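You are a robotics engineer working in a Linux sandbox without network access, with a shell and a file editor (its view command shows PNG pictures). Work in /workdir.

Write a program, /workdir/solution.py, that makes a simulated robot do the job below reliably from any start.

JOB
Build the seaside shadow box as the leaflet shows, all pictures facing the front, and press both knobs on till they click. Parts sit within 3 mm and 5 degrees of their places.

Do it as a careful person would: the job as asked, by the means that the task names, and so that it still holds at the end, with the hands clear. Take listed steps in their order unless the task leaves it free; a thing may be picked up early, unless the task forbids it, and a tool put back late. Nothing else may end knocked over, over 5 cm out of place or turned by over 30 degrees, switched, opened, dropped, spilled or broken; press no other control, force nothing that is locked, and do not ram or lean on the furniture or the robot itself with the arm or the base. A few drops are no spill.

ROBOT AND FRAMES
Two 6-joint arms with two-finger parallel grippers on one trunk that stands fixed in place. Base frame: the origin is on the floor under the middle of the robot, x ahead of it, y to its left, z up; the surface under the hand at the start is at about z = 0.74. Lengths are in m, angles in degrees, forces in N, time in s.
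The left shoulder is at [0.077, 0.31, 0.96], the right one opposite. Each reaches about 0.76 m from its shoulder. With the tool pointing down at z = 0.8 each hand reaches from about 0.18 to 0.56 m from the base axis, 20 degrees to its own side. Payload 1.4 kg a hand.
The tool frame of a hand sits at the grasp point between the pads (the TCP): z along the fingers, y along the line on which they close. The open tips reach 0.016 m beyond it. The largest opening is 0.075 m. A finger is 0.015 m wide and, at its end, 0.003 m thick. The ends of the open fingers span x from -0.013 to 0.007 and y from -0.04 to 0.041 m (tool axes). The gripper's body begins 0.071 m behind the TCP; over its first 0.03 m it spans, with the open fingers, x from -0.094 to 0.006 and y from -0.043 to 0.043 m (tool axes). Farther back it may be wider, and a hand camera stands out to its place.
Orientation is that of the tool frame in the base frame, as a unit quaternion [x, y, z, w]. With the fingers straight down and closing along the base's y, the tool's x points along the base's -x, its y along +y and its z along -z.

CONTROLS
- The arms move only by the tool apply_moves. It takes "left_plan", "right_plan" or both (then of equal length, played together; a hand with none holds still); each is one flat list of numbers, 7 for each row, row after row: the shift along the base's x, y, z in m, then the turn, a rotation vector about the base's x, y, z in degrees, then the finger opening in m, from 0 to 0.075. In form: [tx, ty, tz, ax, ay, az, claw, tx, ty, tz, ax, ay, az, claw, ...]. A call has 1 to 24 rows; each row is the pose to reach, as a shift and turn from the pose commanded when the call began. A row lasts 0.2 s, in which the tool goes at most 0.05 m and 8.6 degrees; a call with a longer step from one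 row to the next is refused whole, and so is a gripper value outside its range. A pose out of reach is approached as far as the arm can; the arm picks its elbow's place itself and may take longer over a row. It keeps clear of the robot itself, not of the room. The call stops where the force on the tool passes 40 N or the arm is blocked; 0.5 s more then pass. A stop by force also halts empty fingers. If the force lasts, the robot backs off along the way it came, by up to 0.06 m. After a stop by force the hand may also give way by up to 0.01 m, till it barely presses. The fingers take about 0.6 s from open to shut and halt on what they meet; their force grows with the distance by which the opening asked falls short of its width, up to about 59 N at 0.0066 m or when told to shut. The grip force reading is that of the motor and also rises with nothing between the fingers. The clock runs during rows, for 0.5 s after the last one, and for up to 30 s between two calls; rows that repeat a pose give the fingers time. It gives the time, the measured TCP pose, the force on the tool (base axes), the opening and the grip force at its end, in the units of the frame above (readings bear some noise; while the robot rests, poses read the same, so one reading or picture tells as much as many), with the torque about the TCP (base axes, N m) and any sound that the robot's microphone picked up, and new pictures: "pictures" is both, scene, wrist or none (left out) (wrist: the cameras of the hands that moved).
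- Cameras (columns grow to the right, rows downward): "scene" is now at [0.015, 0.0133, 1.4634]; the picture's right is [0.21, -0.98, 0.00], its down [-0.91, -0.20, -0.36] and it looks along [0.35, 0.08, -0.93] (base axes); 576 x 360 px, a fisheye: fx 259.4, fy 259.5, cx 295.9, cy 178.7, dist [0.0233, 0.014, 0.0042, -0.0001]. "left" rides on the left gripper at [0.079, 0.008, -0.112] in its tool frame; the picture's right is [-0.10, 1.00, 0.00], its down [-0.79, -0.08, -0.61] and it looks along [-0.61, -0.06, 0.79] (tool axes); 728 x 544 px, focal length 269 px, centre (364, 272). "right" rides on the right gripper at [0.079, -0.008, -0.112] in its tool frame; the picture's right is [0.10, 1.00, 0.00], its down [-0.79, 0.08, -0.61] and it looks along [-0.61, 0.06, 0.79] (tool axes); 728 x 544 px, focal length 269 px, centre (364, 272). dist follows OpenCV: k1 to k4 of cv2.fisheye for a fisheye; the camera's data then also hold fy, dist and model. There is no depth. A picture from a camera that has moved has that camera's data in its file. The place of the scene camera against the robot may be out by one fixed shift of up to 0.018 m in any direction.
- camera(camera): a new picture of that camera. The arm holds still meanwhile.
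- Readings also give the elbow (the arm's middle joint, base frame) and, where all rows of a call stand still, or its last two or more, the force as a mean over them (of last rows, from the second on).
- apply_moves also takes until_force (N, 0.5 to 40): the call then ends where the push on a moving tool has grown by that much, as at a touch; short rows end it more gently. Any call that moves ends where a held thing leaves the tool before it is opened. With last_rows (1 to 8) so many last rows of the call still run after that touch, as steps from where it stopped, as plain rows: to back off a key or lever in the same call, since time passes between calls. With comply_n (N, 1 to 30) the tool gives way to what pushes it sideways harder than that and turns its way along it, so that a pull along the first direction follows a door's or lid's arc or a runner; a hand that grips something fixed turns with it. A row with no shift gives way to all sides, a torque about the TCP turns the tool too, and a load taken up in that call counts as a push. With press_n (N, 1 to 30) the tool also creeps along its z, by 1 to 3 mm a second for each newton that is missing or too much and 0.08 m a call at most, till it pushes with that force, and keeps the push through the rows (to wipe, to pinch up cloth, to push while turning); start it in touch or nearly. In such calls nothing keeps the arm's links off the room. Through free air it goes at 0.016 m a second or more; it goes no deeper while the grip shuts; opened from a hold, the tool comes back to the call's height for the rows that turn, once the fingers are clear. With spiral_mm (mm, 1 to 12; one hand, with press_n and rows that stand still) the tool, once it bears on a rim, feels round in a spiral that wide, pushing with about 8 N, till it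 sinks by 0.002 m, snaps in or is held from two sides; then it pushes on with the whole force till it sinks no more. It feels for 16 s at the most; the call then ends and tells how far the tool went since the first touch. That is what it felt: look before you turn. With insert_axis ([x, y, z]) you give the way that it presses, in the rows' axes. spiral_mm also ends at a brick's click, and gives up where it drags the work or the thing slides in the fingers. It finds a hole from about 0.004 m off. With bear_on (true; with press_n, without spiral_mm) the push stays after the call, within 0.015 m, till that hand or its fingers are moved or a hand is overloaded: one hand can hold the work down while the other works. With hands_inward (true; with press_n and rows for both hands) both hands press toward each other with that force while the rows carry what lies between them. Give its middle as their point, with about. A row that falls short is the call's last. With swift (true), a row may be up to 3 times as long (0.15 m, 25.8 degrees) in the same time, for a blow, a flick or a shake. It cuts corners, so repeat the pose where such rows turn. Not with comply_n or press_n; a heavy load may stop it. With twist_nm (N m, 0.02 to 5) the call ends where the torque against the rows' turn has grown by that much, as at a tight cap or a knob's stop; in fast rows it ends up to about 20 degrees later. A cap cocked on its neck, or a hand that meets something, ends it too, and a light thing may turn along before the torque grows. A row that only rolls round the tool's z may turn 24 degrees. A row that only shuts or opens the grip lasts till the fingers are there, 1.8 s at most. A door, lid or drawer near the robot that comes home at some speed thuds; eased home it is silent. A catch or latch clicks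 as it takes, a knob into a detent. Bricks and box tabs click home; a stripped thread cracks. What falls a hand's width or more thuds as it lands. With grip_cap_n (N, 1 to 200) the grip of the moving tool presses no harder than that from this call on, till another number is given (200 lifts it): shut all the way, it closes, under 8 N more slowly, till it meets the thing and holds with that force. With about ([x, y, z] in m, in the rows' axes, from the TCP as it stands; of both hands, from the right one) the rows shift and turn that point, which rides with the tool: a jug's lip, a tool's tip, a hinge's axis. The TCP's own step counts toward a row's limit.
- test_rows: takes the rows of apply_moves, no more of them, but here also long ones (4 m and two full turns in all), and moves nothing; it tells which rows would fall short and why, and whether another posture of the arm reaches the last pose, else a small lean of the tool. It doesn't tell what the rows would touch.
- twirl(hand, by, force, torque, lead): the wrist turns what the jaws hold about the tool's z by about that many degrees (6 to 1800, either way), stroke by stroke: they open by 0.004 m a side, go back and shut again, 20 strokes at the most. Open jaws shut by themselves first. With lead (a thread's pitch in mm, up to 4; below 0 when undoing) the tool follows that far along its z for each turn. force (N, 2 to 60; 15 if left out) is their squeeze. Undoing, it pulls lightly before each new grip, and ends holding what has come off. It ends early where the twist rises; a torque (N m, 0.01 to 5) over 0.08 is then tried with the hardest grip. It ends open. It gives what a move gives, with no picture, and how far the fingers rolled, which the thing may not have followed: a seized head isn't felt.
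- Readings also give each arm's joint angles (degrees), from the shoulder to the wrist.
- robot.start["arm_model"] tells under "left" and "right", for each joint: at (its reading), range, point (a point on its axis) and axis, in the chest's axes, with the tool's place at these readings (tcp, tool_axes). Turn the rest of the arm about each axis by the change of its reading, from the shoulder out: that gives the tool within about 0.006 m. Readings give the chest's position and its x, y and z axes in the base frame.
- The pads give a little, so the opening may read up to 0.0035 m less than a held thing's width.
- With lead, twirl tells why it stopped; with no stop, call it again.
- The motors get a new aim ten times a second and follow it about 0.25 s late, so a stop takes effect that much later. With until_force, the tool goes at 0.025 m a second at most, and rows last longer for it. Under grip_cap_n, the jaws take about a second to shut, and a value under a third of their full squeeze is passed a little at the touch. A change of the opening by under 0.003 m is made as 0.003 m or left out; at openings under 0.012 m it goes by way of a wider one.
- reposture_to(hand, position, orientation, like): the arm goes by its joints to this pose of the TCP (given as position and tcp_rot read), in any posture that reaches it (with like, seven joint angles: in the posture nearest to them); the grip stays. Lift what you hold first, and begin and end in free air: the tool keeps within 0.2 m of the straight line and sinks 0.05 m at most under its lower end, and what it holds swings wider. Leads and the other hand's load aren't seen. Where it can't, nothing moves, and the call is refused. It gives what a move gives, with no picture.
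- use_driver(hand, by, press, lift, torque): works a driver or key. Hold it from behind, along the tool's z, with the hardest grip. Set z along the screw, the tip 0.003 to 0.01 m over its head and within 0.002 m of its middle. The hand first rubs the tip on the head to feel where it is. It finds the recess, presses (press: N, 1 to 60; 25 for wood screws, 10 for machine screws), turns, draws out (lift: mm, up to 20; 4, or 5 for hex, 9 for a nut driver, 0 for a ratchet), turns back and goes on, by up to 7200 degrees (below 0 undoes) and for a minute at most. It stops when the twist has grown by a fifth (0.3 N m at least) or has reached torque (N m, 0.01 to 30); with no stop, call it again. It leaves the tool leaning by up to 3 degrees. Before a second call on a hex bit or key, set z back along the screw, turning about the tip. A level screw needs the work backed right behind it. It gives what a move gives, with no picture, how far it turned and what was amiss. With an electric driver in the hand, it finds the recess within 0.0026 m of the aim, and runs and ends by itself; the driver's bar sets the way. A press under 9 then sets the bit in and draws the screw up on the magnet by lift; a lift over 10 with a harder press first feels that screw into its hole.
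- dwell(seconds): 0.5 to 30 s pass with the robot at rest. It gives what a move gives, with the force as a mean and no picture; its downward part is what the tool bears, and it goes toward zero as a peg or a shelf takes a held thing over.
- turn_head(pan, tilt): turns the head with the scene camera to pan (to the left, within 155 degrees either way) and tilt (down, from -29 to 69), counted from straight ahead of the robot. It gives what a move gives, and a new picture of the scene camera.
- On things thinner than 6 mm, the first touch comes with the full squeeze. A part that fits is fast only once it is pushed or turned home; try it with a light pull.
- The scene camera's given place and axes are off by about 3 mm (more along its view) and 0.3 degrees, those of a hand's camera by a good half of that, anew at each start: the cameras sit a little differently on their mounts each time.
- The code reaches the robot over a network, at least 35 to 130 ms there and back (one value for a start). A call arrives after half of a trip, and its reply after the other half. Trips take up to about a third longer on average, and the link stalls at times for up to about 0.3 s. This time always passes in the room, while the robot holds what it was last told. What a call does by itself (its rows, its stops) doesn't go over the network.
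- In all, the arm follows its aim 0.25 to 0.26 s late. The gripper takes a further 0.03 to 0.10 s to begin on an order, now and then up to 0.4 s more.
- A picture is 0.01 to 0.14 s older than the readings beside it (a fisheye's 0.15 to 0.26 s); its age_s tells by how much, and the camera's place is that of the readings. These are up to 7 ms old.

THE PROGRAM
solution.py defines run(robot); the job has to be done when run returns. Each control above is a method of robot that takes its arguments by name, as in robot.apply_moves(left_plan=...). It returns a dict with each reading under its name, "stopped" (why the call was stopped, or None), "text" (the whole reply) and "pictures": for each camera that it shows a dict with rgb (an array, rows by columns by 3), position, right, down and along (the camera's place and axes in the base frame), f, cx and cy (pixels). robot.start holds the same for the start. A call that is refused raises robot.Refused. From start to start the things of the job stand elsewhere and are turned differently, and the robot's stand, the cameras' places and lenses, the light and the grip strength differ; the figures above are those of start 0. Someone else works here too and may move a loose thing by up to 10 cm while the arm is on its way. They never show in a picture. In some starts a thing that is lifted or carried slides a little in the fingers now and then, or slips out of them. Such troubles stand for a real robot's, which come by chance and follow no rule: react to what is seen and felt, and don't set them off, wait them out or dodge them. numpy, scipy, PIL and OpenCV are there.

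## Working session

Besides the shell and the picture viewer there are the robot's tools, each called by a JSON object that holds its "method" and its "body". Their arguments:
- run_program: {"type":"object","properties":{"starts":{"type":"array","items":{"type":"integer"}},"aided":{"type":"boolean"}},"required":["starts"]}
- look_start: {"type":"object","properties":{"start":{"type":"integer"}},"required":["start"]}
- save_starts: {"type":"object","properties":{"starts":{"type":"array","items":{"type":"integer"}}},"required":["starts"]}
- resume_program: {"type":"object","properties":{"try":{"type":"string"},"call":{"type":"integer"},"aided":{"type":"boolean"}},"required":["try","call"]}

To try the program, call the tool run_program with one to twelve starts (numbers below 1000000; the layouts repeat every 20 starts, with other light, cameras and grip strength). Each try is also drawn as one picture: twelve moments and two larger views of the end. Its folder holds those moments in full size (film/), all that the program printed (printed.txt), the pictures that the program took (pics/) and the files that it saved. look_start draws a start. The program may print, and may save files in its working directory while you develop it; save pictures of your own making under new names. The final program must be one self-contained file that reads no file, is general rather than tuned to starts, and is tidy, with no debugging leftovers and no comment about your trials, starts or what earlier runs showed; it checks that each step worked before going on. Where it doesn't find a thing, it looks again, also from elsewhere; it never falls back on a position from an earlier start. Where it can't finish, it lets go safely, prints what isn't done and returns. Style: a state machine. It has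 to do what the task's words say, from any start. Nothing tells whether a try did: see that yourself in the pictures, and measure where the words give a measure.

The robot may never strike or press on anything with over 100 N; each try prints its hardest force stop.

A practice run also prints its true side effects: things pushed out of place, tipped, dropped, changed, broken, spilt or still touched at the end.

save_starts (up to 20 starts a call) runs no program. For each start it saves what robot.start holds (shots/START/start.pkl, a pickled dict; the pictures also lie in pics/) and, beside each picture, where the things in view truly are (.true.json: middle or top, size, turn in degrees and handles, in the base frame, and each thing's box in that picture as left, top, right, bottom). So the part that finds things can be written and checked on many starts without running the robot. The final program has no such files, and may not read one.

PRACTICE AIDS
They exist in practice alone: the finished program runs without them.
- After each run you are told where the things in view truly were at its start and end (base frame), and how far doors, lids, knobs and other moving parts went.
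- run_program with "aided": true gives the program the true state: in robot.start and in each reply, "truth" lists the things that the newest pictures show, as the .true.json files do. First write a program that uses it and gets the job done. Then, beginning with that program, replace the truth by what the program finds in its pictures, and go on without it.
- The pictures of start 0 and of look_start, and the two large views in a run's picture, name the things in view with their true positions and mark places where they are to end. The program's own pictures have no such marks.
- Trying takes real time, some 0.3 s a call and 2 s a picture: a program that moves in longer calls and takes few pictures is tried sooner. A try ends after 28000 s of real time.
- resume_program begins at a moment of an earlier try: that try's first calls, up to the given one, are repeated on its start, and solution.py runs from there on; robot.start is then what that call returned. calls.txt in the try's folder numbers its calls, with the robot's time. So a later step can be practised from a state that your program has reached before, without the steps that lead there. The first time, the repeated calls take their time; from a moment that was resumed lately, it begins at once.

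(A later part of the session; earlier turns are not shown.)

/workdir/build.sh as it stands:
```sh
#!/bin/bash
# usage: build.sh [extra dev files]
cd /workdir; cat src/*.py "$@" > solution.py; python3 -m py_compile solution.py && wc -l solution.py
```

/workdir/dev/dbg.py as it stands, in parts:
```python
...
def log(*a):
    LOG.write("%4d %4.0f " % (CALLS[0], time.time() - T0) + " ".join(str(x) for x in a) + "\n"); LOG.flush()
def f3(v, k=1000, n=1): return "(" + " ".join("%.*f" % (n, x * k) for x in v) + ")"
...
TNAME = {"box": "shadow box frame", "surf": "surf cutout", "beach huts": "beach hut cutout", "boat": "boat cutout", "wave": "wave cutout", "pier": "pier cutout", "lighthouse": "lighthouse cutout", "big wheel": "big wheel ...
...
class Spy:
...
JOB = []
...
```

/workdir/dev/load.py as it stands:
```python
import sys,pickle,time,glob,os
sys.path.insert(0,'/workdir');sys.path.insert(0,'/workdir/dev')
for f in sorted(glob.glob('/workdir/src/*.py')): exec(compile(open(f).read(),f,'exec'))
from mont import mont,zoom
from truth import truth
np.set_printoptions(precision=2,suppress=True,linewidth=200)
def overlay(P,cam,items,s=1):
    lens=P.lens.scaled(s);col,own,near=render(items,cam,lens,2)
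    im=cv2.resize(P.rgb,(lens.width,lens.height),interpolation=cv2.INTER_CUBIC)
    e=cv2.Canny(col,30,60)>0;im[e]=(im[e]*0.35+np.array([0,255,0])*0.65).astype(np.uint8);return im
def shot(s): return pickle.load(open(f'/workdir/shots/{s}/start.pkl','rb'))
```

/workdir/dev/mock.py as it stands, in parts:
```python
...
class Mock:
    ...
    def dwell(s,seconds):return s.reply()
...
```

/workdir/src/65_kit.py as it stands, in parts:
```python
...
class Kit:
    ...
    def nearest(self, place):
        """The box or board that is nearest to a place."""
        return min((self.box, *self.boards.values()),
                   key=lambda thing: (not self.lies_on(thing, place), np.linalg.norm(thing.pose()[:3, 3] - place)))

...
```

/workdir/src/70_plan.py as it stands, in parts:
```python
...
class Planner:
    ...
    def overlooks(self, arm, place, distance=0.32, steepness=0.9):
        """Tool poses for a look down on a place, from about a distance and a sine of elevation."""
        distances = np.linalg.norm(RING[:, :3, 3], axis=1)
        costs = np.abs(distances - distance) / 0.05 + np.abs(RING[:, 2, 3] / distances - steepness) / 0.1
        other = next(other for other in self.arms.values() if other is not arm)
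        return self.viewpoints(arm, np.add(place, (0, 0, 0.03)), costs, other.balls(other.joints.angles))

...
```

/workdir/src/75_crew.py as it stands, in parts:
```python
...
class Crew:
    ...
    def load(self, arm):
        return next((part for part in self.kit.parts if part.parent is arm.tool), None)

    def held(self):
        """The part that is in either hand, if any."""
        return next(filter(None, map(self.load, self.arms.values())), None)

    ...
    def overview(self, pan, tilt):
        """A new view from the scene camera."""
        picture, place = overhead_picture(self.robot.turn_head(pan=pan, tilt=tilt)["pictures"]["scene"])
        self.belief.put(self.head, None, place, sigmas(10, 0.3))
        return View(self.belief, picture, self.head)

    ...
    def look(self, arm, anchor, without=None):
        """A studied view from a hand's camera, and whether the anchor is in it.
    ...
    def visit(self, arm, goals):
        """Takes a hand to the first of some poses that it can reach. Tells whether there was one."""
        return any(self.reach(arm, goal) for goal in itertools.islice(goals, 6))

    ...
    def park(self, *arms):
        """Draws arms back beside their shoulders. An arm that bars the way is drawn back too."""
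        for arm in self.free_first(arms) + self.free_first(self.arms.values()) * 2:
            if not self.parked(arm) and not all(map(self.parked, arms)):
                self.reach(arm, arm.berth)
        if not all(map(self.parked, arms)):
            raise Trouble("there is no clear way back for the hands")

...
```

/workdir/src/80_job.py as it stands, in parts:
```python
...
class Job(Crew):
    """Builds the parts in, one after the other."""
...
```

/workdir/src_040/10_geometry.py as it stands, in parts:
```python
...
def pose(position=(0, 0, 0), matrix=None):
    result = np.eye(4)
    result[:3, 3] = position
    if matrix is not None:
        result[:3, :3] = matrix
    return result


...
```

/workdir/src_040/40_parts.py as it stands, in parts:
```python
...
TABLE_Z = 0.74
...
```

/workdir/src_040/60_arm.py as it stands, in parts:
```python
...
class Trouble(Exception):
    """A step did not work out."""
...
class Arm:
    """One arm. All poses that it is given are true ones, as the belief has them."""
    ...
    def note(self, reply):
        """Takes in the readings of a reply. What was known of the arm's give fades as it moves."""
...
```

```bash
cd /workdir && cat src/30_track.py src/20_render.py; python3 - <<'E'
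import pickle
s=pickle.load(open('runs/042_start211/snaps.pkl','rb'))
for l in s['looks'][::-1]:
    if l['truth'] and any(t['name']=='sky panel' for t in l['truth']):
        print([t for t in l['truth'] if t['name']=='sky panel']); break
E
```

```text
# ---------------------------------------------------------------------------
# Comparing a rendered view with a real picture
# ---------------------------------------------------------------------------
BEHIND = 0.85  # what has less than this share of a thing's nearness lies well behind it
CHANNELS = np.array([[0.33, 0.45, 0.22], [1.5, -1.5, 0.0], [-0.6, -0.6, 1.2]], np.float32)


def features(rgb, blur=0.7):
    """Log brightness and two log colour ratios: steps in them hardly depend on the light."""
    return cv2.transform(np.log(cv2.GaussianBlur(rgb.astype(np.float32), (0, 0), blur) + 14), CHANNELS)


def gradients(image):
    return (cv2.Sobel(image, cv2.CV_32F, 1, 0, scale=0.125), cv2.Sobel(image, cv2.CV_32F, 0, 1, scale=0.125))


def sample(image, x, y):
    return cv2.remap(image, x.astype(np.float32), y.astype(np.float32), cv2.INTER_LINEAR,
                     borderMode=cv2.BORDER_REPLICATE)


class Picture:
    """A pinhole picture, with its features at full, half and quarter size."""

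    def __init__(self, rgb, lens):
        self.rgb, self.lens, self.levels = rgb, lens, {}

    def level(self, shrink):
        if shrink not in self.levels:
            lens = self.lens.scaled(1 / shrink)
            whole = self.rgb[:lens.height * shrink, :lens.width * shrink]
            small = cv2.resize(whole, (lens.width, lens.height), interpolation=cv2.INTER_AREA)
            self.levels[shrink] = lens, features(small)
        return self.levels[shrink]


def camera_pose(shot):
    axes = np.array([shot["right"], shot["down"], shot["along"]]).T
    return pose(shot["position"], Rotation.from_matrix(axes).as_matrix())


def hand_picture(shot):
    height, width = shot["rgb"].shape[:2]
    return Picture(shot["rgb"], Lens(shot["f"], shot["cx"] - 0.5, shot["cy"] - 0.5, width, height))


def overhead_picture(shot):
    """The fisheye's picture as a pinhole camera in its place would take it, looking straight down; and that pose."""
    lens = Lens(320, 340, 400, 680, 380)
    overhead = pose(shot["position"], np.array([[0, -1, 0], [-1, 0, 0], [0, 0, -1.0]]))
    pixels = np.mgrid[:lens.height, :lens.width][::-1].reshape(2, -1).T
    rays = lens.rays(pixels) @ (inverse(camera_pose(shot)) @ overhead)[:3, :3].T
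    radius = np.hypot(rays[:, 0], rays[:, 1]) + 1e-9
    angle = np.arctan2(radius, rays[:, 2])
    scale = angle * np.polyval([*shot["dist"][::-1], 1], angle ** 2) / radius
    x, y = (shot[centre] - 0.5 + shot[focal] * rays[:, k] * scale
            for k, (centre, focal) in enumerate((("cx", "f"), ("cy", "fy"))))
    maps = (values.reshape(lens.height, lens.width).astype(np.float32) for values in (x, y))
    return Picture(cv2.remap(shot["rgb"], *maps, cv2.INTER_CUBIC, borderMode=cv2.BORDER_REPLICATE), lens), overhead


def window_round(items, camera, lens, margin):
    """The part of the picture in which the items lie, or None."""
    points = np.vstack([apply(inverse(camera) @ T, mesh.packed().corners) for mesh, T in items])
    if points[:, 2].max() < 0.02:
        return None
    pixels = lens.project(points)
    x0, y0 = np.maximum(pixels.min(0) - margin, 0).astype(int)
    x1, y1 = np.minimum(pixels.max(0) + margin, (lens.width, lens.height)).astype(int)
    return (x0, y0, x1, y1) if min(x1 - x0, y1 - y0) > 8 else None


class Edges:
    """Points on the edges of a rendered view, and how well the picture matches them when shifted.

    targets are the items whose edges count, others only stand in front or behind, and
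    no point is used that a screen (a part of the robot) may hide.
    """
    STEP = 0.5

    def __init__(self, picture, camera, targets, others=(), screens=(), shrink=1, reach=4, most=500):
        lens, real = picture.level(shrink)
        self.count = 0
        window = window_round(targets, camera, lens, 8)
        if window is None:
            return
        crop = lens.cropped(*window)
        colour, owner, nearness = render([*targets, *others, *screens], camera, crop, 2 if shrink < 4 else 3)
        drawn = features(colour)
        gx, gy = gradients(drawn)
        xx, xy, yy = (np.einsum("ijk,ijk->ij", a, b) for a, b in ((gx, gx), (gx, gy), (gy, gy)))
        strength = np.sqrt(xx + yy)
        usable = strength > 0.045
        screening = cv2.dilate(nearness * (owner >= len(targets) + len(others)), disc_kernel(max(2, 4 // shrink)))
        usable &= screening < BEHIND * cv2.dilate(nearness * (owner < len(targets)), np.ones((3, 3)))
        usable[:4] = usable[-4:] = usable[:, :4] = usable[:, -4:] = False
        v, u = np.nonzero(usable)
        if not len(u):
            return
        angle = 0.5 * np.arctan2(2 * xy[v, u], xx[v, u] - yy[v, u])
        normal = np.c_[np.cos(angle), np.sin(angle)]
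        across = np.rint(normal).astype(int)
        ridge = ((strength[v, u] >= strength[v + across[:, 1], u + across[:, 0]])
                 & (strength[v, u] > strength[v - across[:, 1], u - across[:, 0]]))
        u, v, normal = u[ridge], v[ridge], normal[ridge]
        around = np.array([(0, 0), (1, 0), (-1, 0), (0, 1), (0, -1), (1, 1), (1, -1), (-1, 1), (-1, -1)])
        us, vs = u[:, None] + around[:, 0], v[:, None] + around[:, 1]
        pick = np.arange(len(u)), nearness[vs, us].argmax(1)
        item, near = owner[vs, us][pick], nearness[vs, us][pick]
        chosen = []
        for number in range(len(targets)):
            own = np.flatnonzero(item == number)
            chosen.append(own[np.random.default_rng(0).permutation(len(own))[:most]])
        chosen = np.concatenate(chosen)
        self.count = len(chosen)
        if not self.count:
            return
        self.item, self.normal = item[chosen], normal[chosen]
        local = np.c_[u, v][chosen].astype(float)
        self.pixel = local + window[:2]
        self.point = crop.rays(local) / near[chosen, None]
        self.focal = lens.f
        self.shifts = np.arange(-reach, reach + 0.01, self.STEP)
        self._match(drawn, local, real, reach)

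    def _slopes(self, image, pixels, half):
        """The change of the features across each edge, smoothed along it."""
        steps = np.arange(-half - self.STEP, half + self.STEP + 0.01, self.STEP)
        nx, ny = self.normal[:, :1], self.normal[:, 1:]
        values = sum(sample(image, pixels[:, :1] + nx * steps - ny * side, pixels[:, 1:] + ny * steps + nx * side)
                     for side in (-1.2, 0, 1.2)) / 3
        return (values[:, 2:] - values[:, :-2]) / (2 * self.STEP)

    def _match(self, drawn, local, real, reach, half=3.0):
        """Scores each shift. Where the colours agree the brightness may step the wrong way, as it does in shadows."""
        taper = np.exp(-0.5 * (np.arange(-half, half + 0.01, self.STEP) / 2.0) ** 2).astype(np.float32)
        wanted, seen = self._slopes(drawn, local, half), self._slopes(real, self.pixel, half + reach)
        windows = np.lib.stride_tricks.sliding_window_view(seen, len(taper), 1)
        products = np.einsum("nsct,ntc->cns", windows, wanted * taper[:, None])
        light, colour = products[0], products[1] + products[2]
        product = colour + np.maximum(light, np.minimum(-0.7 * light, 2 * colour))
        energy = np.lib.stride_tricks.sliding_window_view((seen ** 2).sum(2), len(taper), 1) @ taper
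        self.contrast = np.sqrt((wanted ** 2).sum(2) @ taper)
        floor = (0.22 * self.contrast[:, None]) ** 2 + 0.035 ** 2
        self.score = product / (self.contrast[:, None] * np.sqrt(energy + floor))

    def peaks(self, expected, spread):
        """For each point, the best match near the expected shift: its shift and its score."""
        rows = np.arange(self.count)
        inner = self.score[:, 1:-1]
        summit = (inner >= self.score[:, :-2]) & (inner > self.score[:, 2:])
        merit = np.where(summit, inner - 0.15 * ((self.shifts[1:-1] - expected[:, None]) / spread) ** 2, -1e9)
        best = merit.argmax(1) + 1
        before, at, after = (self.score[rows, best + k] for k in (-1, 0, 1))
        fraction = np.clip(0.5 * (after - before) / np.maximum(2 * at - before - after, 1e-6), -1, 1)
        return self.shifts[best] + fraction * self.STEP, np.where(summit.any(1), at, 0)

    def solve(self, maps, blurs, prior, start, trusted):
        """The step that best lays the edges on the picture, given a prior (information, mean 0).

        For each target, maps holds its step in the camera's frame for a unit of each unknown,
        blurs the spread of that step which no picture removes, and trusted whether to use it.
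        start is the step that the rendering already contains. Gives the whole step, the
        information that the picture adds, and each point's agreement from 0 to 1.
        """
        slopes = pixel_slopes(self.point, self.normal, self.focal)
        members = [np.flatnonzero(self.item == number) for number in range(len(maps))]
        step, expected = np.zeros(len(start)), np.zeros(self.count)
        spread = max(self.shifts[-1] * 0.6, 1.0)
        for _ in range(9):
            found, score = self.peaks(expected, spread)
            agreement = np.clip((score - 0.3) / 0.4, 0, 1) / (1 + ((found - expected) / (0.8 * spread)) ** 2) ** 2
            weighted = slopes * (0.8 * agreement * np.minimum(self.contrast / 0.3, 1))[:, None]
            information, pull = np.zeros(prior.shape), -prior @ start
            for own, moves, blur, used in zip(members, maps, blurs, trusted):
                if used and len(own):
                    sharp = weighted[own].T @ slopes[own]
                    softened = moves.T @ np.linalg.inv(np.eye(6) + sharp @ blur)
                    information += softened @ sharp @ moves
                    pull += softened @ (weighted[own].T @ found[own])
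            step = np.linalg.solve(information + prior, pull)
            expected = (slopes * (maps @ step)[self.item]).sum(1)
            spread = max(spread * 0.7, 0.9)
        return start + step, information, np.clip((score - 0.3) / 0.3, 0, 1) * (np.abs(found - expected) < 1.2)


def pixel_slopes(points, directions, focal):
    """How far points move along directions in the picture, in pixels, for a step in the camera's frame."""
    x, y, z = np.atleast_2d(points).T
    nx, ny = np.asarray(directions, float).T
    by_shift = focal * np.c_[nx / z, ny / z, -(nx * x + ny * y) / z ** 2]
    return np.c_[by_shift, np.cross(points, by_shift)]


def disc_kernel(radius):
    return cv2.getStructuringElement(cv2.MORPH_ELLIPSE, (2 * radius + 1, 2 * radius + 1))


def direction_field(image):
    """Gradients scaled to about unit length wherever there is an edge."""
    field = np.dstack(gradients(image))
    return field / np.sqrt((field ** 2).sum(2, keepdims=True) + 0.06 ** 2)


# ---------------------------------------------------------------------------
# Meshes and a small renderer
# ---------------------------------------------------------------------------
class Mesh:
    """Convex, flat-coloured faces, and the boxes that bound them. Sizes are given in mm and kept in m."""

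    def __init__(self):
        self.faces, self.colours, self.normals, self.shades, self.solids = [], [], [], [], []

    def fill(self, corners):
        low, high = np.min(corners, 0) * MM, np.max(corners, 0) * MM
        self.solids.append((shift(*(low + high) / 2), (high - low) / 2))
        return self

    def face(self, corners, colour, outward, shade=None):
        corners = np.array(corners, float) * MM
        normal = np.cross(corners - corners.mean(0), np.roll(corners, -1, 0) - corners.mean(0)).sum(0)
        size = np.linalg.norm(normal)
        if size > 1e-12:
            self.faces.append(corners)
            self.normals.append(normal / size * (1 if normal @ outward >= 0 else -1))
            self.colours.append(colour)
            self.shades.append(np.nan if shade is None else shade)
        return self

    def loft(self, first, second, colour, ends=(True, True)):
        """The convex solid between two rings of corners. An end may have a colour of its own."""
        first, second = np.array(first, float), np.array(second, float)
        middle = (first.mean(0) + second.mean(0)) / 2
        for k in range(len(first)):
            quad = np.array([first[k - 1], first[k], second[k], second[k - 1]])
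            self.face(quad, colour, quad.mean(0) - middle)
        for ring, end in zip((first, second), ends):
            if end:
                self.face(ring, colour if end is True else end, ring.mean(0) - middle)
        return self.fill(np.vstack([first, second]))

    def block(self, xs, ys, zs, colour, top=True):
        ring = [(xs[0], ys[0]), (xs[1], ys[0]), (xs[1], ys[1]), (xs[0], ys[1])]
        return self.loft([(x, y, zs[0]) for x, y in ring], [(x, y, zs[1]) for x, y in ring], colour, (True, top))

    def drum(self, x, y, zs, radii, colour, top=True):
        rings = [[(x + u, y + v, z) for u, v in disc(0, 0, r)] for z, r in zip(zs, radii)]
        return self.loft(*rings, colour, (False, top))

    def add(self, other, T=np.eye(4)):
        self.faces += [apply(T, face) for face in other.faces]
        self.normals += [T[:3, :3] @ normal for normal in other.normals]
        self.colours += other.colours
        self.shades += other.shades
        self.solids += [(T @ middle, half) for middle, half in other.solids]
        return self

    def skin(self, spacing=0.016):
        """Points on the outsides of the bounding boxes."""
        points = []
        for middle, half in self.solids:
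            grid = np.stack(np.meshgrid(*(np.linspace(-h, h, 2 + int(2 * h / spacing)) for h in half)), -1)
            points.append(apply(middle, grid[(np.abs(grid) > half - 1e-9).sum(-1) >= 2]))
        return np.vstack(points)

    def footprint(self):
        """The corners of the rectangle on which the mesh stands."""
        low, high = self.packed().corners.min(0), self.corners.max(0)
        return np.array([(low[0], low[1], 0), (high[0], low[1], 0), (high[0], high[1], 0), (low[0], high[1], 0)])

    def size(self):
        return np.ptp(self.packed().corners, axis=0).max()

    def packed(self):
        if getattr(self, "count", None) != len(self.faces):
            self.count = len(self.faces)
            self.corners = np.vstack(self.faces)
            self.starts = np.cumsum([0] + [len(face) for face in self.faces])
            self.table = np.array(self.normals), np.array(self.colours, float), np.array(self.shades)
        return self


def disc(x, y, radius, count=16):
    angles = np.arange(count) * 2 * np.pi / count
    return np.c_[x + radius * np.cos(angles), y + radius * np.sin(angles)]


class Lens:
    """A pinhole camera's focal length, centre and picture size, in pixels."""

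    def __init__(self, f, cx, cy, width, height):
        self.f, self.cx, self.cy, self.width, self.height = f, cx, cy, width, height

    def project(self, points):
        points = np.atleast_2d(points)
        return points[:, :2] / np.maximum(points[:, 2:], 1e-3) * self.f + (self.cx, self.cy)

    def rays(self, pixels):
        pixels = np.atleast_2d(pixels)
        return np.c_[(pixels - (self.cx, self.cy)) / self.f, np.ones(len(pixels))]

    def scaled(self, factor):
        return Lens(self.f * factor, (self.cx + 0.5) * factor - 0.5, (self.cy + 0.5) * factor - 0.5,
                    int(self.width * factor), int(self.height * factor))

    def cropped(self, x0, y0, x1, y1):
        return Lens(self.f, self.cx - x0, self.cy - y0, x1 - x0, y1 - y0)


def clip_near(corners, near=0.012):
    kept = []
    for a, b in zip(corners, np.roll(corners, -1, 0)):
        if a[2] >= near:
            kept.append(a)
        if (a[2] >= near) != (b[2] >= near):
            kept.append(a + (b - a) * (near - a[2]) / (b[2] - a[2]))
    return np.array(kept)


def render(items, camera, lens, fine=2):
    """Draws (mesh, pose) items from a camera pose, fine times oversampled.

    Gives the colour picture, and for each of its pixels the nearest item within it
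    (-1 for the table) and that item's inverse depth.
    """
    big = lens.scaled(fine)
    nearness = np.zeros((big.height, big.width), np.float32)
    index = np.zeros(nearness.shape, np.int32)
    xs = ((np.arange(big.width) - big.cx) / big.f).astype(np.float32)
    ys = ((np.arange(big.height) - big.cy) / big.f).astype(np.float32)
    palette, owners = [np.array([TABLE_COLOUR], float)], [-1]
    to_camera = inverse(camera)
    for number, (mesh, T) in enumerate(items):
        normals, colours, shades = mesh.packed().table
        upward = np.clip(normals @ T[2, :3], 0, 1)
        palette.append(colours * np.where(np.isnan(shades), 0.66 + 0.34 * upward, shades)[:, None])
        local = to_camera @ T
        points = apply(local, mesh.corners)
        normals = normals @ local[:3, :3].T
        firsts = mesh.starts[:-1]
        offsets = (normals * points[firsts]).sum(1)
        pixels = big.project(points)
        low, high = np.minimum.reduceat(pixels, firsts), np.maximum.reduceat(pixels, firsts)
        closest = np.minimum.reduceat(points[:, 2], firsts)
        inside = (high >= 0).all(1) & (low < (big.width, big.height)).all(1)
        ahead = np.maximum.reduceat(points[:, 2], firsts) > 0.012
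        for k in np.flatnonzero((offsets < -1e-6) & ahead & (inside | (closest < 0.012))):
            span = slice(mesh.starts[k], mesh.starts[k + 1])
            outline = pixels[span] if closest[k] >= 0.012 else big.project(clip_near(points[span]))
            x0, y0 = np.maximum(np.ceil(outline.min(0)), 0).astype(int)
            x1, y1 = np.minimum(np.floor(outline.max(0)) + 1, (big.width, big.height)).astype(int)
            if x1 <= x0 or y1 <= y0:
                continue
            following = np.concatenate([outline[1:], outline[:1]])
            rise = following[:, 1] - outline[:, 1]
            along = (np.arange(y0, y1)[:, None] - outline[:, 1]) / np.where(rise == 0, 1e-12, rise)
            crossing = outline[:, 0] + along * (following[:, 0] - outline[:, 0])
            met = (along >= 0) & (along <= 1)
            left = np.where(met, crossing, 1e9).min(1).astype(np.float32)[:, None]
            right = np.where(met, crossing, -1e9).max(1).astype(np.float32)[:, None]
            columns = np.arange(x0, x1, dtype=np.float32)
            a, b, c = (normals[k] / offsets[k]).astype(np.float32)
            here = (a * xs[x0:x1] + c) + (b * ys[y0:y1])[:, None]
            window = nearness[y0:y1, x0:x1]
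            wins = (columns >= left) & (columns <= right) & (here > window)
            np.copyto(window, here, where=wins)
            np.copyto(index[y0:y1, x0:x1], len(owners) + k, where=wins)
        owners += [number] * len(offsets)
    size = (lens.width, lens.height)
    colour = cv2.resize(np.take(np.vstack(palette).astype(np.uint8), index, 0), size, interpolation=cv2.INTER_AREA)
    middle = slice(fine // 2, None, fine)
    return colour, np.take(np.array(owners, np.int16), index[middle, middle]), nearness[middle, middle]


[{'name': 'sky panel', 'centre': [0.525, -0.32, 0.795], 'size': [0.152, 0.004, 0.09], 'yaw': -88.0, 'tilt': 40, 'foot_top_z': [0.758, 0.831]}]
```

```bash
cd /workdir && cp -r src src_042 && cat > dev/drop.py <<'E'


# ---- development: fault injection (opens the fingers during a carry) ----
RNG = np.random.default_rng(); ARMED = []; OPEN_LAST = [0]; DROPPED = []
DROP_PARTS = lambda job, part: part.upright
_getattr = Spy.__getattr__
def _spy(s, name):
    f = _getattr(s, name)
    def call(**k):
        if name == "apply_moves" and OPEN_LAST[0]:
            key = next(x for x in k if x.endswith("_plan")); plan = np.reshape(k[key], (-1, 7)); plan[-OPEN_LAST[0]:, 6] = 0.012
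            k[key] = plan.ravel().tolist(); OPEN_LAST[0] = 0
        return f(**k)
    return call
Spy.__getattr__ = _spy
_send = Arm.send
def _send2(arm, commands, *a, **k):
    if ARMED and arm is ARMED[0] and len(commands) > 3:
        ARMED.clear(); share = RNG.uniform(0.1, 0.85); n = max(3, int(share * len(commands)))
        if n > 12: _send(arm, commands[:n - 6], rest=0); commands, n = commands[n - 6:], 6
        OPEN_LAST[0] = 2
        _send(arm, commands[:n], rest=0); arm.note(arm.robot.dwell(seconds=1.0))
        part = JOB[0].held(); log("DROP", part.name, "share %.2f" % share, f3(part.pose()[:3, 3], 1, 3)); DROPPED.append(part)
        raise Trouble("injected drop")
    return _send(arm, commands, *a, **k)
Arm.send = _send2
_carry = Job.carry
def _carry2(job):
    part = job.held()
    if part not in DROPPED and DROP_PARTS(job, part): ARMED[:] = [job.arms[part.side]]
    return _carry(job)
Job.carry = _carry2
def truth_of(part):
    c = [t for t in TRUTH.get("now", []) if t["name"] == TNAME.get(part.name, part.name)]
    return min(c, key=lambda t: np.linalg.norm(part.pose()[:2, 3] - t["centre"][:2]) - (t["tilt"] > 10), default=None)
E
cat > dev/collect.py <<'E'

_survey = Job.survey
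def _survey2(job):
    part = DROPPED[-1] if DROPPED else None
    if part not in job.todo:
        held_back = [p for p in job.kit.unknown if p in DROPPED]
        if held_back: raise KeyboardInterrupt
        return _survey(job)
    job.park(*job.arms.values())
    view = job.overview(0, 58); t = truth_of(part); log("FELL", part.name, t)
    if t and t["centre"][2] > 0.7:
        arm = job.arms["left" if t["centre"][1] > -0.1 else "right"]
        if job.visit(arm, job.plan.overlooks(arm, (*t["centre"][:2], TABLE_Z), 0.3, 0.95)):
            job.look(arm, job.kit.nearest(np.array(t["centre"]))); log("SHOT", part.name, len(SNAPS) - 1)
    job.todo.remove(part); job.states = job.troubles = 0
    if part is job.kit.pane: raise KeyboardInterrupt
    return job.choose
Job.survey = _survey2
Job.review = lambda job: (setattr(job, "shaken", False), job.choose)[1]
E
./build.sh dev/dbg.py dev/drop.py dev/collect.py; cat dev/lk.py; ls runs/042_start200/pics | head -5
```

```text
2960 solution.py
"""usage: lk.py RUN LOOK[,LOOK..] [crop x0,y0,x1,y1] : picture beside overlay after refit"""
exec(open('/workdir/dev/load.py').read())
import json
from PIL import Image
_d=open('/workdir/dev/dbg.py').read()
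exec(_d[_d.index('def f3'):_d.index('TNAME')]);exec(_d[_d.index('def unsnap'):_d.index('def wrap_method')])
class R0:
    def __init__(s,start): s.start=start
def open_run(run):
    d=glob.glob(f'/workdir/runs/*{run}')[-1];S=pickle.load(open(d+'/snaps.pkl','rb'))
    st=dict(S['start']);st['pictures']={c:dict(json.load(open(f'{d}/pics/000_{c}.json')),rgb=np.zeros((544,728,3),np.uint8)) for c in('left','right')}
    S['files']=sorted((f for f in glob.glob(d+'/pics/*.png') if '/000_' not in f),key=lambda f:int(os.path.basename(f).split('_')[0]))
    assert len(S['files'])==len(S['looks']),(len(S['files']),len(S['looks']))
    return Job(R0(st)),S
def get_view(job,S,n):
    s=S['looks'][n];unsnap(job,s);side,c=list(s['shot'].items())[0]
    fs=[S['files'][n]]
    c=dict(c,rgb=np.array(Image.open(fs[0]).convert('RGB')))
    N={t.name:t for t in job.belief.things};N[None]=None;main=[(x[0],[N[n] for n in x[1:]]) for x in s['steps']]
    if side=='scene': return View(job.belief,overhead_picture(c)[0],job.head),main
    return View(job.belief,hand_picture(c),job.arms[side].camera,job.screens),main
if __name__=='__main__':
    job,S=open_run(sys.argv[1]);rows=[]
    box=[int(x) for x in sys.argv[3].split(',')] if len(sys.argv)>3 else [200,130,530,420]
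    for n in map(int,sys.argv[2].split(',')):
        v,main=get_view(job,S,n);m=[getattr(job,f)(v,*a) for f,a in main];print(n,[vars(x) if isinstance(x,Match) else x for x in m])
        k=min(10,760/(box[2]-box[0]));o=overlay(v.picture,v.camera.pose(),[t.item() for t in job.kit.things()]+v.screens(),k)
        raw=cv2.resize(v.picture.rgb,o.shape[1::-1],interpolation=cv2.INTER_CUBIC);sl=np.s_[int(box[1]*k):int(box[3]*k),int(box[0]*k):int(box[2]*k)]
        rows.append(np.hstack([raw[sl],o[sl]]))
    Image.fromarray(np.vstack(rows)).save('/workdir/v/a.png')
000_left.json
000_left.png
000_right.json
000_right.png
000_scene.json
```

{"method": "run_program", "body": {"starts": [212,213,214,215,216,217,218,219], "aided": true}}

```text
start 212: the program ran to its end; ended at 666 s after 281 calls; force stops 0; side effects: none; picture: runs/043_start212/film.png
truly, at the start (base frame, m): shadow box frame middle [0.496, -0.003, 0.8], turned -161.0 degrees; surf cutout middle [0.34, 0.369, 0.76], turned -88.0 degrees; beach hut cutout middle [0.345, 0.222, 0.77], turned -88.0 degrees; boat cutout middle [0.4, 0.224, 0.778], turned -88.0 degrees; wave cutout middle [0.395, 0.371, 0.765], turned -88.0 degrees; pier cutout middle [0.455, 0.386, 0.778], turned -88.0 degrees; lighthouse cutout middle [0.461, 0.216, 0.791], turned -88.0 degrees; big wheel cutout middle [0.458, 0.296, 0.791], turned -88.0 degrees; striped side panel middle [0.53, 0.38, 0.792], turned -88.0 degrees; striped side panel middle [0.535, 0.248, 0.792], turned -88.0 degrees; sky panel middle [0.531, -0.314, 0.792], turned -93.0 degrees; clear pane middle [0.476, -0.311, 0.792], turned -93.0 degrees; top frame middle [0.316, -0.233, 0.765], turned 9.0 degrees; corner knob middle [0.323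, -0.437, 0.756], turned -93.0 degrees; corner knob middle [0.372, -0.457, 0.756], turned -25.0 degrees; cutout board middle [0.447, 0.311, 0.75], turned -88.0 degrees
truly, at the end (base frame, m): shadow box frame middle [0.368, -0.012, 0.8], turned -128.0 degrees; surf cutout middle [0.34, 0.369, 0.76], turned -88.0 degrees; beach hut cutout middle [0.361, 0.117, 0.742], turned -134.0 degrees; boat cutout middle [0.355, 0.118, 0.775], turned -107.0 degrees; wave cutout middle [0.423, 0.316, 0.749], turned -85.0 degrees; pier cutout middle [0.475, 0.077, 0.742], turned -114.0 degrees; lighthouse cutout middle [0.439, 0.029, 0.795], turned -110.0 degrees; big wheel cutout middle [0.498, 0.293, 0.76], turned -85.0 degrees; striped side panel middle [0.58, 0.361, 0.752], turned -96.0 degrees; striped side panel middle [0.511, 0.056, 0.745], turned 31.0 degrees; sky panel middle [0.461, -0.149, 0.754], turned -105.0 degrees; clear pane middle [0.516, -0.147, 0.754], turned -106.0 degrees; top frame middle [0.316, -0.233, 0.765], turned 10.0 degrees; corner knob middle [0.323, -0.437, 0.756], turned -93.0 degrees; panel board middle [0.414, -0.337, 0.75], turned -93.0 degrees; shadow box leaflet middle [0.75, -0.043, 0.873], turned -87.0 degrees
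Trouble: injected drop.
Trouble: injected drop.
Trouble: injected drop.
Trouble: injected drop.
Trouble: injected drop.
Trouble: injected drop.
Trouble: injected drop.
Trouble: injected drop.
Trouble: injected drop.
Trouble: injected drop.
Trouble: injected drop.
left: 3 real 467 s

start 213: the program ran to its end; ended at 614 s after 262 calls; force stops 0; side effects: none; picture: runs/043_start213/film.png
truly, at the start (base frame, m): shadow box frame middle [0.45, 0.072, 0.8], turned -158.0 degrees; surf cutout middle [0.322, 0.386, 0.76], turned -87.0 degrees; beach hut cutout middle [0.328, 0.239, 0.77], turned -87.0 degrees; boat cutout middle [0.383, 0.242, 0.778], turned -87.0 degrees; wave cutout middle [0.377, 0.388, 0.765], turned -87.0 degrees; pier cutout middle [0.436, 0.404, 0.778], turned -87.0 degrees; lighthouse cutout middle [0.444, 0.234, 0.791], turned -87.0 degrees; big wheel cutout middle [0.44, 0.314, 0.791], turned -87.0 degrees; striped side panel middle [0.511, 0.399, 0.792], turned -87.0 degrees; striped side panel middle [0.517, 0.267, 0.792], turned -87.0 degrees; sky panel middle [0.517, -0.189, 0.792], turned -91.0 degrees; clear pane middle [0.462, -0.189, 0.792], turned -91.0 degrees; top frame middle [0.298, -0.149, 0.765], turned 84.0 degrees; corner knob middle [0.316, -0.322, 0.756], turned -91.0 degrees; corner knob middle [0.41, -0.307, 0.756], turned -78.0 degrees; panel board middle [0.402, -0.218, 0.75], turned -91.0 degrees
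truly, at the end (base frame, m): shadow box frame middle [0.333, 0.034, 0.8], turned 179.0 degrees; surf cutout middle [0.358, 0.339, 0.749], turned -70.0 degrees; beach hut cutout middle [0.331, 0.232, 0.777], turned -85.0 degrees; boat cutout middle [0.383, 0.241, 0.778], turned -87.0 degrees; wave cutout middle [0.376, 0.388, 0.765], turned -87.0 degrees; pier cutout middle [0.472, 0.401, 0.749], turned -86.0 degrees; lighthouse cutout middle [0.364, 0.163, 0.742], turned -113.0 degrees; big wheel cutout middle [0.455, 0.184, 0.748], turned -112.0 degrees; striped side panel middle [0.445, 0.257, 0.758], turned 6.0 degrees; striped side panel middle [0.355, -0.017, 0.761], turned -108.0 degrees; sky panel middle [0.526, -0.204, 0.76], turned -91.0 degrees; clear pane middle [0.013, -0.223, 0.048], turned -163.0 degrees; top frame middle [0.298, -0.15, 0.765], turned 84.0 degrees; corner knob middle [0.316, -0.322, 0.756], turned -91.0 degrees; corner knob middle [0.41, -0.307, 0.756], turned -78.0 degrees; cutout board middle [0.429, 0.329, 0.75], turned -87.0 degrees
Trouble: injected drop.
Trouble: injected drop.
Trouble: injected drop.
Trouble: injected drop.
Trouble: injected drop.
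Trouble: injected drop.
Trouble: injected drop.
Trouble: injected drop.
Trouble: injected drop.
Trouble: injected drop.
Trouble: injected drop.
left: 3 real 411 s

start 214: the program ran to its end; ended at 201 s after 72 calls; force stops 0; side effects: none; picture: runs/043_start214/film.png
truly, at the start (base frame, m): shadow box frame middle [0.458, -0.132, 0.8], turned 50.0 degrees; surf cutout middle [0.327, 0.278, 0.76], turned -92.0 degrees; beach hut cutout middle [0.321, 0.131, 0.77], turned -92.0 degrees; boat cutout middle [0.376, 0.129, 0.778], turned -92.0 degrees; wave cutout middle [0.382, 0.276, 0.765], turned -92.0 degrees; pier cutout middle [0.442, 0.286, 0.778], turned -92.0 degrees; lighthouse cutout middle [0.435, 0.116, 0.791], turned -92.0 degrees; big wheel cutout middle [0.439, 0.196, 0.791], turned -92.0 degrees; striped side panel middle [0.517, 0.274, 0.792], turned -92.0 degrees; striped side panel middle [0.512, 0.142, 0.792], turned -92.0 degrees; sky panel middle [0.538, -0.412, 0.792], turned -88.0 degrees; clear pane middle [0.483, -0.414, 0.792], turned -88.0 degrees; top frame middle [0.308, -0.432, 0.767], turned 80.0 degrees; corner knob middle [0.444, -0.566, 0.756], turned -177.0 degrees; corner knob middle [0.495, -0.546, 0.756], turned 161.0 degrees; panel board middle [0.424, -0.446, 0.75], turned -88.0 degrees
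truly, at the end (base frame, m): shadow box frame middle [0.367, -0.062, 0.8], turned 53.0 degrees; surf cutout middle [0.396, 0.073, 0.75], turned 132.0 degrees; beach hut cutout middle [0.321, 0.131, 0.77], turned -92.0 degrees; boat cutout middle [0.376, 0.129, 0.778], turned -92.0 degrees; wave cutout middle [0.382, 0.276, 0.765], turned -92.0 degrees; pier cutout middle [0.443, 0.286, 0.778], turned -92.0 degrees; lighthouse cutout middle [0.436, 0.116, 0.791], turned -92.0 degrees; big wheel cutout middle [0.439, 0.196, 0.791], turned -92.0 degrees; striped side panel middle [0.517, 0.274, 0.792], turned -92.0 degrees; striped side panel middle [0.512, 0.142, 0.792], turned -92.0 degrees; sky panel middle [0.538, -0.412, 0.792], turned -88.0 degrees; clear pane middle [0.483, -0.414, 0.792], turned -88.0 degrees; top frame middle [0.308, -0.432, 0.767], turned 80.0 degrees; corner knob middle [0.444, -0.566, 0.756], turned -177.0 degrees; cutout board middle [0.43, 0.212, 0.75], turned -92.0 degrees; shadow box leaflet middle [0.733, -0.047, 0.873], turned -97.0 degrees
Trouble: injected drop.
Trouble: the surf is not in sight.
left: 13 real 174 s

start 215: the program ran to its end; ended at 410 s after 175 calls; force stops 0; side effects: none; picture: runs/043_start215/film.png
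truly, at the start (base frame, m): shadow box frame middle [0.511, -0.026, 0.8], turned -19.0 degrees; surf cutout middle [0.373, 0.321, 0.76], turned -87.0 degrees; beach hut cutout middle [0.38, 0.175, 0.77], turned -87.0 degrees; boat cutout middle [0.435, 0.177, 0.778], turned -87.0 degrees; wave cutout middle [0.427, 0.324, 0.765], turned -87.0 degrees; pier cutout middle [0.487, 0.34, 0.778], turned -87.0 degrees; lighthouse cutout middle [0.495, 0.17, 0.791], turned -87.0 degrees; big wheel cutout middle [0.491, 0.25, 0.791], turned -87.0 degrees; striped side panel middle [0.562, 0.335, 0.792], turned -87.0 degrees; striped side panel middle [0.569, 0.203, 0.792], turned -87.0 degrees; sky panel middle [0.605, -0.3, 0.792], turned -90.0 degrees; clear pane middle [0.55, -0.3, 0.792], turned -90.0 degrees; top frame middle [0.407, -0.244, 0.761], turned -7.0 degrees; corner knob middle [0.412, -0.416, 0.756], turned -23.0 degrees; corner knob middle [0.566, -0.418, 0.756], turned 48.0 degrees; panel board middle [0.49, -0.33, 0.75], turned -90.0 degrees
truly, at the end (base frame, m): shadow box frame middle [0.398, -0.012, 0.8], turned -112.0 degrees; surf cutout middle [0.391, 0.033, 0.765], turned -111.0 degrees; beach hut cutout middle [0.421, 0.134, 0.749], turned -94.0 degrees; boat cutout middle [0.406, 0.172, 0.758], turned -80.0 degrees; wave cutout middle [0.455, 0.136, 0.754], turned -92.0 degrees; pier cutout middle [0.466, 0.368, 0.756], turned 127.0 degrees; lighthouse cutout middle [0.495, 0.137, 0.755], turned 156.0 degrees; big wheel cutout middle [0.458, 0.2, 0.758], turned -154.0 degrees; striped side panel middle [0.562, 0.335, 0.792], turned -87.0 degrees; striped side panel middle [0.569, 0.203, 0.792], turned -87.0 degrees; sky panel middle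 [0.605, -0.3, 0.792], turned -90.0 degrees; clear pane middle [0.55, -0.3, 0.792], turned -90.0 degrees; top frame middle [0.407, -0.244, 0.761], turned -7.0 degrees; corner knob middle [0.412, -0.416, 0.756], turned -23.0 degrees; corner knob middle [0.566, -0.418, 0.756], turned 48.0 degrees; cutout board middle [0.481, 0.265, 0.75], turned -87.0 degrees
Trouble: injected drop.
Trouble: injected drop.
Trouble: injected drop.
Trouble: injected drop.
Trouble: injected drop.
Trouble: injected drop.
Trouble: the fingers closed to 0.0 mm on the big wheel.
left: 8 real 295 s

start 216: the program ran to its end; ended at 665 s after 262 calls; force stops 0; side effects: none; picture: runs/043_start216/film.png
truly, at the start (base frame, m): shadow box frame middle [0.494, -0.031, 0.8], turned -92.0 degrees; surf cutout middle [0.339, 0.338, 0.76], turned -94.0 degrees; beach hut cutout middle [0.328, 0.191, 0.77], turned -94.0 degrees; boat cutout middle [0.383, 0.187, 0.778], turned -94.0 degrees; wave cutout middle [0.393, 0.334, 0.765], turned -94.0 degrees; pier cutout middle [0.454, 0.342, 0.778], turned -94.0 degrees; lighthouse cutout middle [0.442, 0.173, 0.791], turned -94.0 degrees; big wheel cutout middle [0.448, 0.253, 0.791], turned -94.0 degrees; striped side panel middle [0.528, 0.328, 0.792], turned -94.0 degrees; striped side panel middle [0.519, 0.196, 0.792], turned -94.0 degrees; sky panel middle [0.531, -0.339, 0.792], turned -93.0 degrees; clear pane middle [0.476, -0.337, 0.792], turned -93.0 degrees; top frame middle [0.356, -0.332, 0.77], turned -93.0 degrees; corner knob middle [0.381, -0.448, 0.756], turned 53.0 degrees; corner knob middle [0.425, -0.452, 0.756], turned -111.0 degrees; cutout board middle [0.439, 0.268, 0.75], turned -94.0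 degrees
truly, at the end (base frame, m): shadow box frame middle [0.363, -0.016, 0.8], turned -128.0 degrees; surf cutout middle [0.361, 0.151, 0.749], turned -96.0 degrees; beach hut cutout middle [0.306, 0.002, 0.776], turned -132.0 degrees; boat cutout middle [0.406, 0.181, 0.757], turned -101.0 degrees; wave cutout middle [0.471, 0.228, 0.757], turned -140.0 degrees; pier cutout middle [0.452, 0.343, 0.778], turned -94.0 degrees; big wheel cutout middle [0.506, 0.087, 0.746], turned -139.0 degrees; striped side panel middle [0.48, 0.317, 0.779], turned -105.0 degrees; striped side panel middle [0.424, 0.073, 0.763], turned -84.0 degrees; sky panel middle [0.406, -0.144, 0.752], turned -123.0 degrees; clear pane middle [0.502, -0.269, 0.761], turned -100.0 degrees; top frame middle [0.356, -0.332, 0.77], turned -93.0 degrees; corner knob middle [0.381, -0.448, 0.756], turned 53.0 degrees; panel board middle [0.415, -0.364, 0.75], turned -93.0 degrees; eyelet tin middle [0.565, -0.575, 0.755], turned -84.0 degrees; shadow box leaflet middle [0.731, 0.035, 0.873], turned -82.0 degrees
Trouble: injected drop.
Trouble: injected drop.
Trouble: injected drop.
Trouble: injected drop.
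Trouble: injected drop.
Trouble: injected drop.
Trouble: injected drop.
Trouble: injected drop.
Trouble: injected drop.
Trouble: injected drop.
Trouble: injected drop.
left: 3 real 470 s

start 217: the program ran to its end; ended at 662 s after 269 calls; force stops 0; side effects: none; picture: runs/043_start217/film.png
truly, at the start (base frame, m): shadow box frame middle [0.458, -0.071, 0.8], turned -120.0 degrees; surf cutout middle [0.334, 0.277, 0.76], turned -96.0 degrees; beach hut cutout middle [0.319, 0.131, 0.77], turned -96.0 degrees; boat cutout middle [0.374, 0.125, 0.778], turned -96.0 degrees; wave cutout middle [0.389, 0.271, 0.765], turned -96.0 degrees; pier cutout middle [0.45, 0.278, 0.778], turned -96.0 degrees; lighthouse cutout middle [0.433, 0.109, 0.791], turned -96.0 degrees; big wheel cutout middle [0.441, 0.189, 0.791], turned -96.0 degrees; striped side panel middle [0.524, 0.262, 0.792], turned -96.0 degrees; striped side panel middle [0.51, 0.131, 0.792], turned -96.0 degrees; sky panel middle [0.528, -0.359, 0.792], turned -85.0 degrees; clear pane middle [0.473, -0.364, 0.792], turned -85.0 degrees; top frame middle [0.336, -0.359, 0.77], turned -120.0 degrees; corner knob middle [0.451, -0.494, 0.756], turned -152.0 degrees; corner knob middle [0.521, -0.501, 0.756], turned 177.0 degrees; panel board middle [0.415, -0.398, 0.75], turned -85.0 degrees
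truly, at the end (base frame, m): shadow box frame middle [0.351, -0.057, 0.8], turned -119.0 degrees; surf cutout middle [0.352, 0.145, 0.749], turned -111.0 degrees; beach hut cutout middle [0.306, 0.129, 0.756], turned -91.0 degrees; boat cutout middle [0.367, 0.052, 0.753], turned 177.0 degrees; wave cutout middle [0.406, 0.27, 0.755], turned -96.0 degrees; pier cutout middle [0.492, 0.161, 0.757], turned -101.0 degrees; lighthouse cutout middle [0.44, 0.098, 0.758], turned -48.0 degrees; big wheel cutout middle [0.441, 0.189, 0.791], turned -96.0 degrees; striped side panel middle [0.496, 0.011, 0.749], turned -144.0 degrees; striped side panel middle [0.431, 0.065, 0.759], turned -82.0 degrees; sky panel middle [0.529, -0.359, 0.792], turned -85.0 degrees; clear pane middle [0.496, -0.328, 0.794], turned -85.0 degrees; top frame middle [0.336, -0.359, 0.77], turned -120.0 degrees; corner knob middle [0.451, -0.494, 0.756], turned -152.0 degrees; corner knob middle [0.521, -0.501, 0.756], turned 177.0 degrees; panel board middle [0.415, -0.398, 0.75], turned -85.0 degrees
Trouble: injected drop.
Trouble: injected drop.
Trouble: injected drop.
Trouble: injected drop.
Trouble: injected drop.
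Trouble: injected drop.
Trouble: injected drop.
Trouble: injected drop.
Trouble: injected drop.
Trouble: injected drop.
Trouble: injected drop.
left: 3 real 440 s

start 218: the program ran to its end; ended at 214 s after 84 calls; force stops 0; side effects: none; picture: runs/043_start218/film.png
truly, at the start (base frame, m): shadow box frame middle [0.37, -0.02, 0.8], turned -5.0 degrees; surf cutout middle [0.284, 0.354, 0.76], turned -94.0 degrees; beach hut cutout middle [0.273, 0.207, 0.77], turned -94.0 degrees; boat cutout middle [0.328, 0.203, 0.778], turned -94.0 degrees; wave cutout middle [0.339, 0.35, 0.765], turned -94.0 degrees; pier cutout middle [0.4, 0.358, 0.778], turned -94.0 degrees; lighthouse cutout middle [0.387, 0.188, 0.791], turned -94.0 degrees; big wheel cutout middle [0.393, 0.268, 0.791], turned -94.0 degrees; striped side panel middle [0.474, 0.343, 0.792], turned -94.0 degrees; striped side panel middle [0.464, 0.211, 0.792], turned -94.0 degrees; sky panel middle [0.491, -0.32, 0.792], turned -81.0 degrees; clear pane middle [0.437, -0.329, 0.792], turned -81.0 degrees; top frame middle [0.282, -0.322, 0.767], turned -167.0 degrees; corner knob middle [0.34, -0.473, 0.756], turned 116.0 degrees; corner knob middle [0.41, -0.478, 0.756], turned 69.0 degrees; cutout board middle [0.384, 0.284, 0.75], turned -94.0 degrees
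truly, at the end (base frame, m): shadow box frame middle [0.37, -0.02, 0.8], turned -5.0 degrees; surf cutout middle [0.399, 0.22, 0.749], turned -57.0 degrees; beach hut cutout middle [0.327, 0.035, 0.776], turned -37.0 degrees; boat cutout middle [0.322, 0.185, 0.756], turned 69.0 degrees; wave cutout middle [0.339, 0.35, 0.765], turned -94.0 degrees; pier cutout middle [0.4, 0.358, 0.778], turned -94.0 degrees; lighthouse cutout middle [0.387, 0.188, 0.791], turned -94.0 degrees; big wheel cutout middle [0.393, 0.268, 0.791], turned -95.0 degrees; striped side panel middle [0.474, 0.343, 0.792], turned -94.0 degrees; striped side panel middle [0.464, 0.211, 0.792], turned -94.0 degrees; sky panel middle [0.491, -0.32, 0.792], turned -81.0 degrees; clear pane middle [0.437, -0.329, 0.792], turned -81.0 degrees; top frame middle [0.282, -0.322, 0.767], turned -167.0 degrees; corner knob middle [0.34, -0.473, 0.756], turned 116.0 degrees; corner knob middle [0.41, -0.478, 0.756], turned 69.0 degrees; cutout board middle [0.384, 0.284, 0.75], turned -94.0 degrees
Trouble: injected drop.
Trouble: injected drop.
Trouble: injected drop.
Trouble: the boat is not in sight.
left: 11 real 178 s

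start 219: the program ran to its end; ended at 768 s after 339 calls; force stops 0; side effects: none; picture: runs/043_start219/film.png
truly, at the start (base frame, m): shadow box frame middle [0.584, 0.058, 0.8], turned -89.0 degrees; surf cutout middle [0.393, 0.392, 0.76], turned -90.0 degrees; beach hut cutout middle [0.392, 0.245, 0.77], turned -90.0 degrees; boat cutout middle [0.447, 0.245, 0.778], turned -90.0 degrees; wave cutout middle [0.448, 0.392, 0.765], turned -90.0 degrees; pier cutout middle [0.508, 0.405, 0.778], turned -90.0 degrees; lighthouse cutout middle [0.507, 0.235, 0.791], turned -90.0 degrees; big wheel cutout middle [0.508, 0.315, 0.791], turned -90.0 degrees; striped side panel middle [0.583, 0.396, 0.792], turned -90.0 degrees; striped side panel middle [0.582, 0.264, 0.792], turned -90.0 degrees; sky panel middle [0.575, -0.235, 0.792], turned -92.0 degrees; clear pane middle [0.52, -0.233, 0.792], turned -92.0 degrees; top frame middle [0.384, -0.154, 0.761], turned 173.0 degrees; corner knob middle [0.43, -0.354, 0.756], turned 103.0 degrees; corner knob middle [0.52, -0.37, 0.756], turned -56.0 degrees; panel board middle [0.459, -0.261, 0.75], turned -92.0 degrees
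truly, at the end (base frame, m): shadow box frame middle [0.405, 0.055, 0.8], turned -120.0 degrees; surf cutout middle [0.381, 0.295, 0.76], turned -99.0 degrees; beach hut cutout middle [0.317, 0.192, 0.748], turned 90.0 degrees; boat cutout middle [0.411, 0.245, 0.778], turned -89.0 degrees; wave cutout middle [0.45, 0.193, 0.749], turned -78.0 degrees; pier cutout middle [0.441, 0.285, 0.752], turned -63.0 degrees; lighthouse cutout middle [0.417, 0.201, 0.752], turned -83.0 degrees; big wheel cutout middle [0.399, 0.043, 0.783], turned -120.0 degrees; striped side panel middle [0.534, 0.166, 0.752], turned -104.0 degrees; striped side panel middle [0.546, 0.265, 0.792], turned -90.0 degrees; sky panel middle [0.569, -0.157, 0.763], turned -90.0 degrees; clear pane middle [0.512, -0.181, 0.763], turned -96.0 degrees; top frame middle [0.36, -0.153, 0.761], turned 172.0 degrees; corner knob middle [0.405, -0.353, 0.756], turned 103.0 degrees; corner knob middle [0.495, -0.37, 0.756], turned -56.0 degrees; panel board middle [0.435, -0.26, 0.75], turned -92.0 degrees
Trouble: injected drop.
Trouble: injected drop.
Trouble: injected drop.
Trouble: injected drop.
Trouble: injected drop.
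Trouble: injected drop.
Trouble: injected drop.
Trouble: injected drop.
Trouble: injected drop.
Trouble: injected drop.
Trouble: injected drop.
left: 3 real 541 s
```

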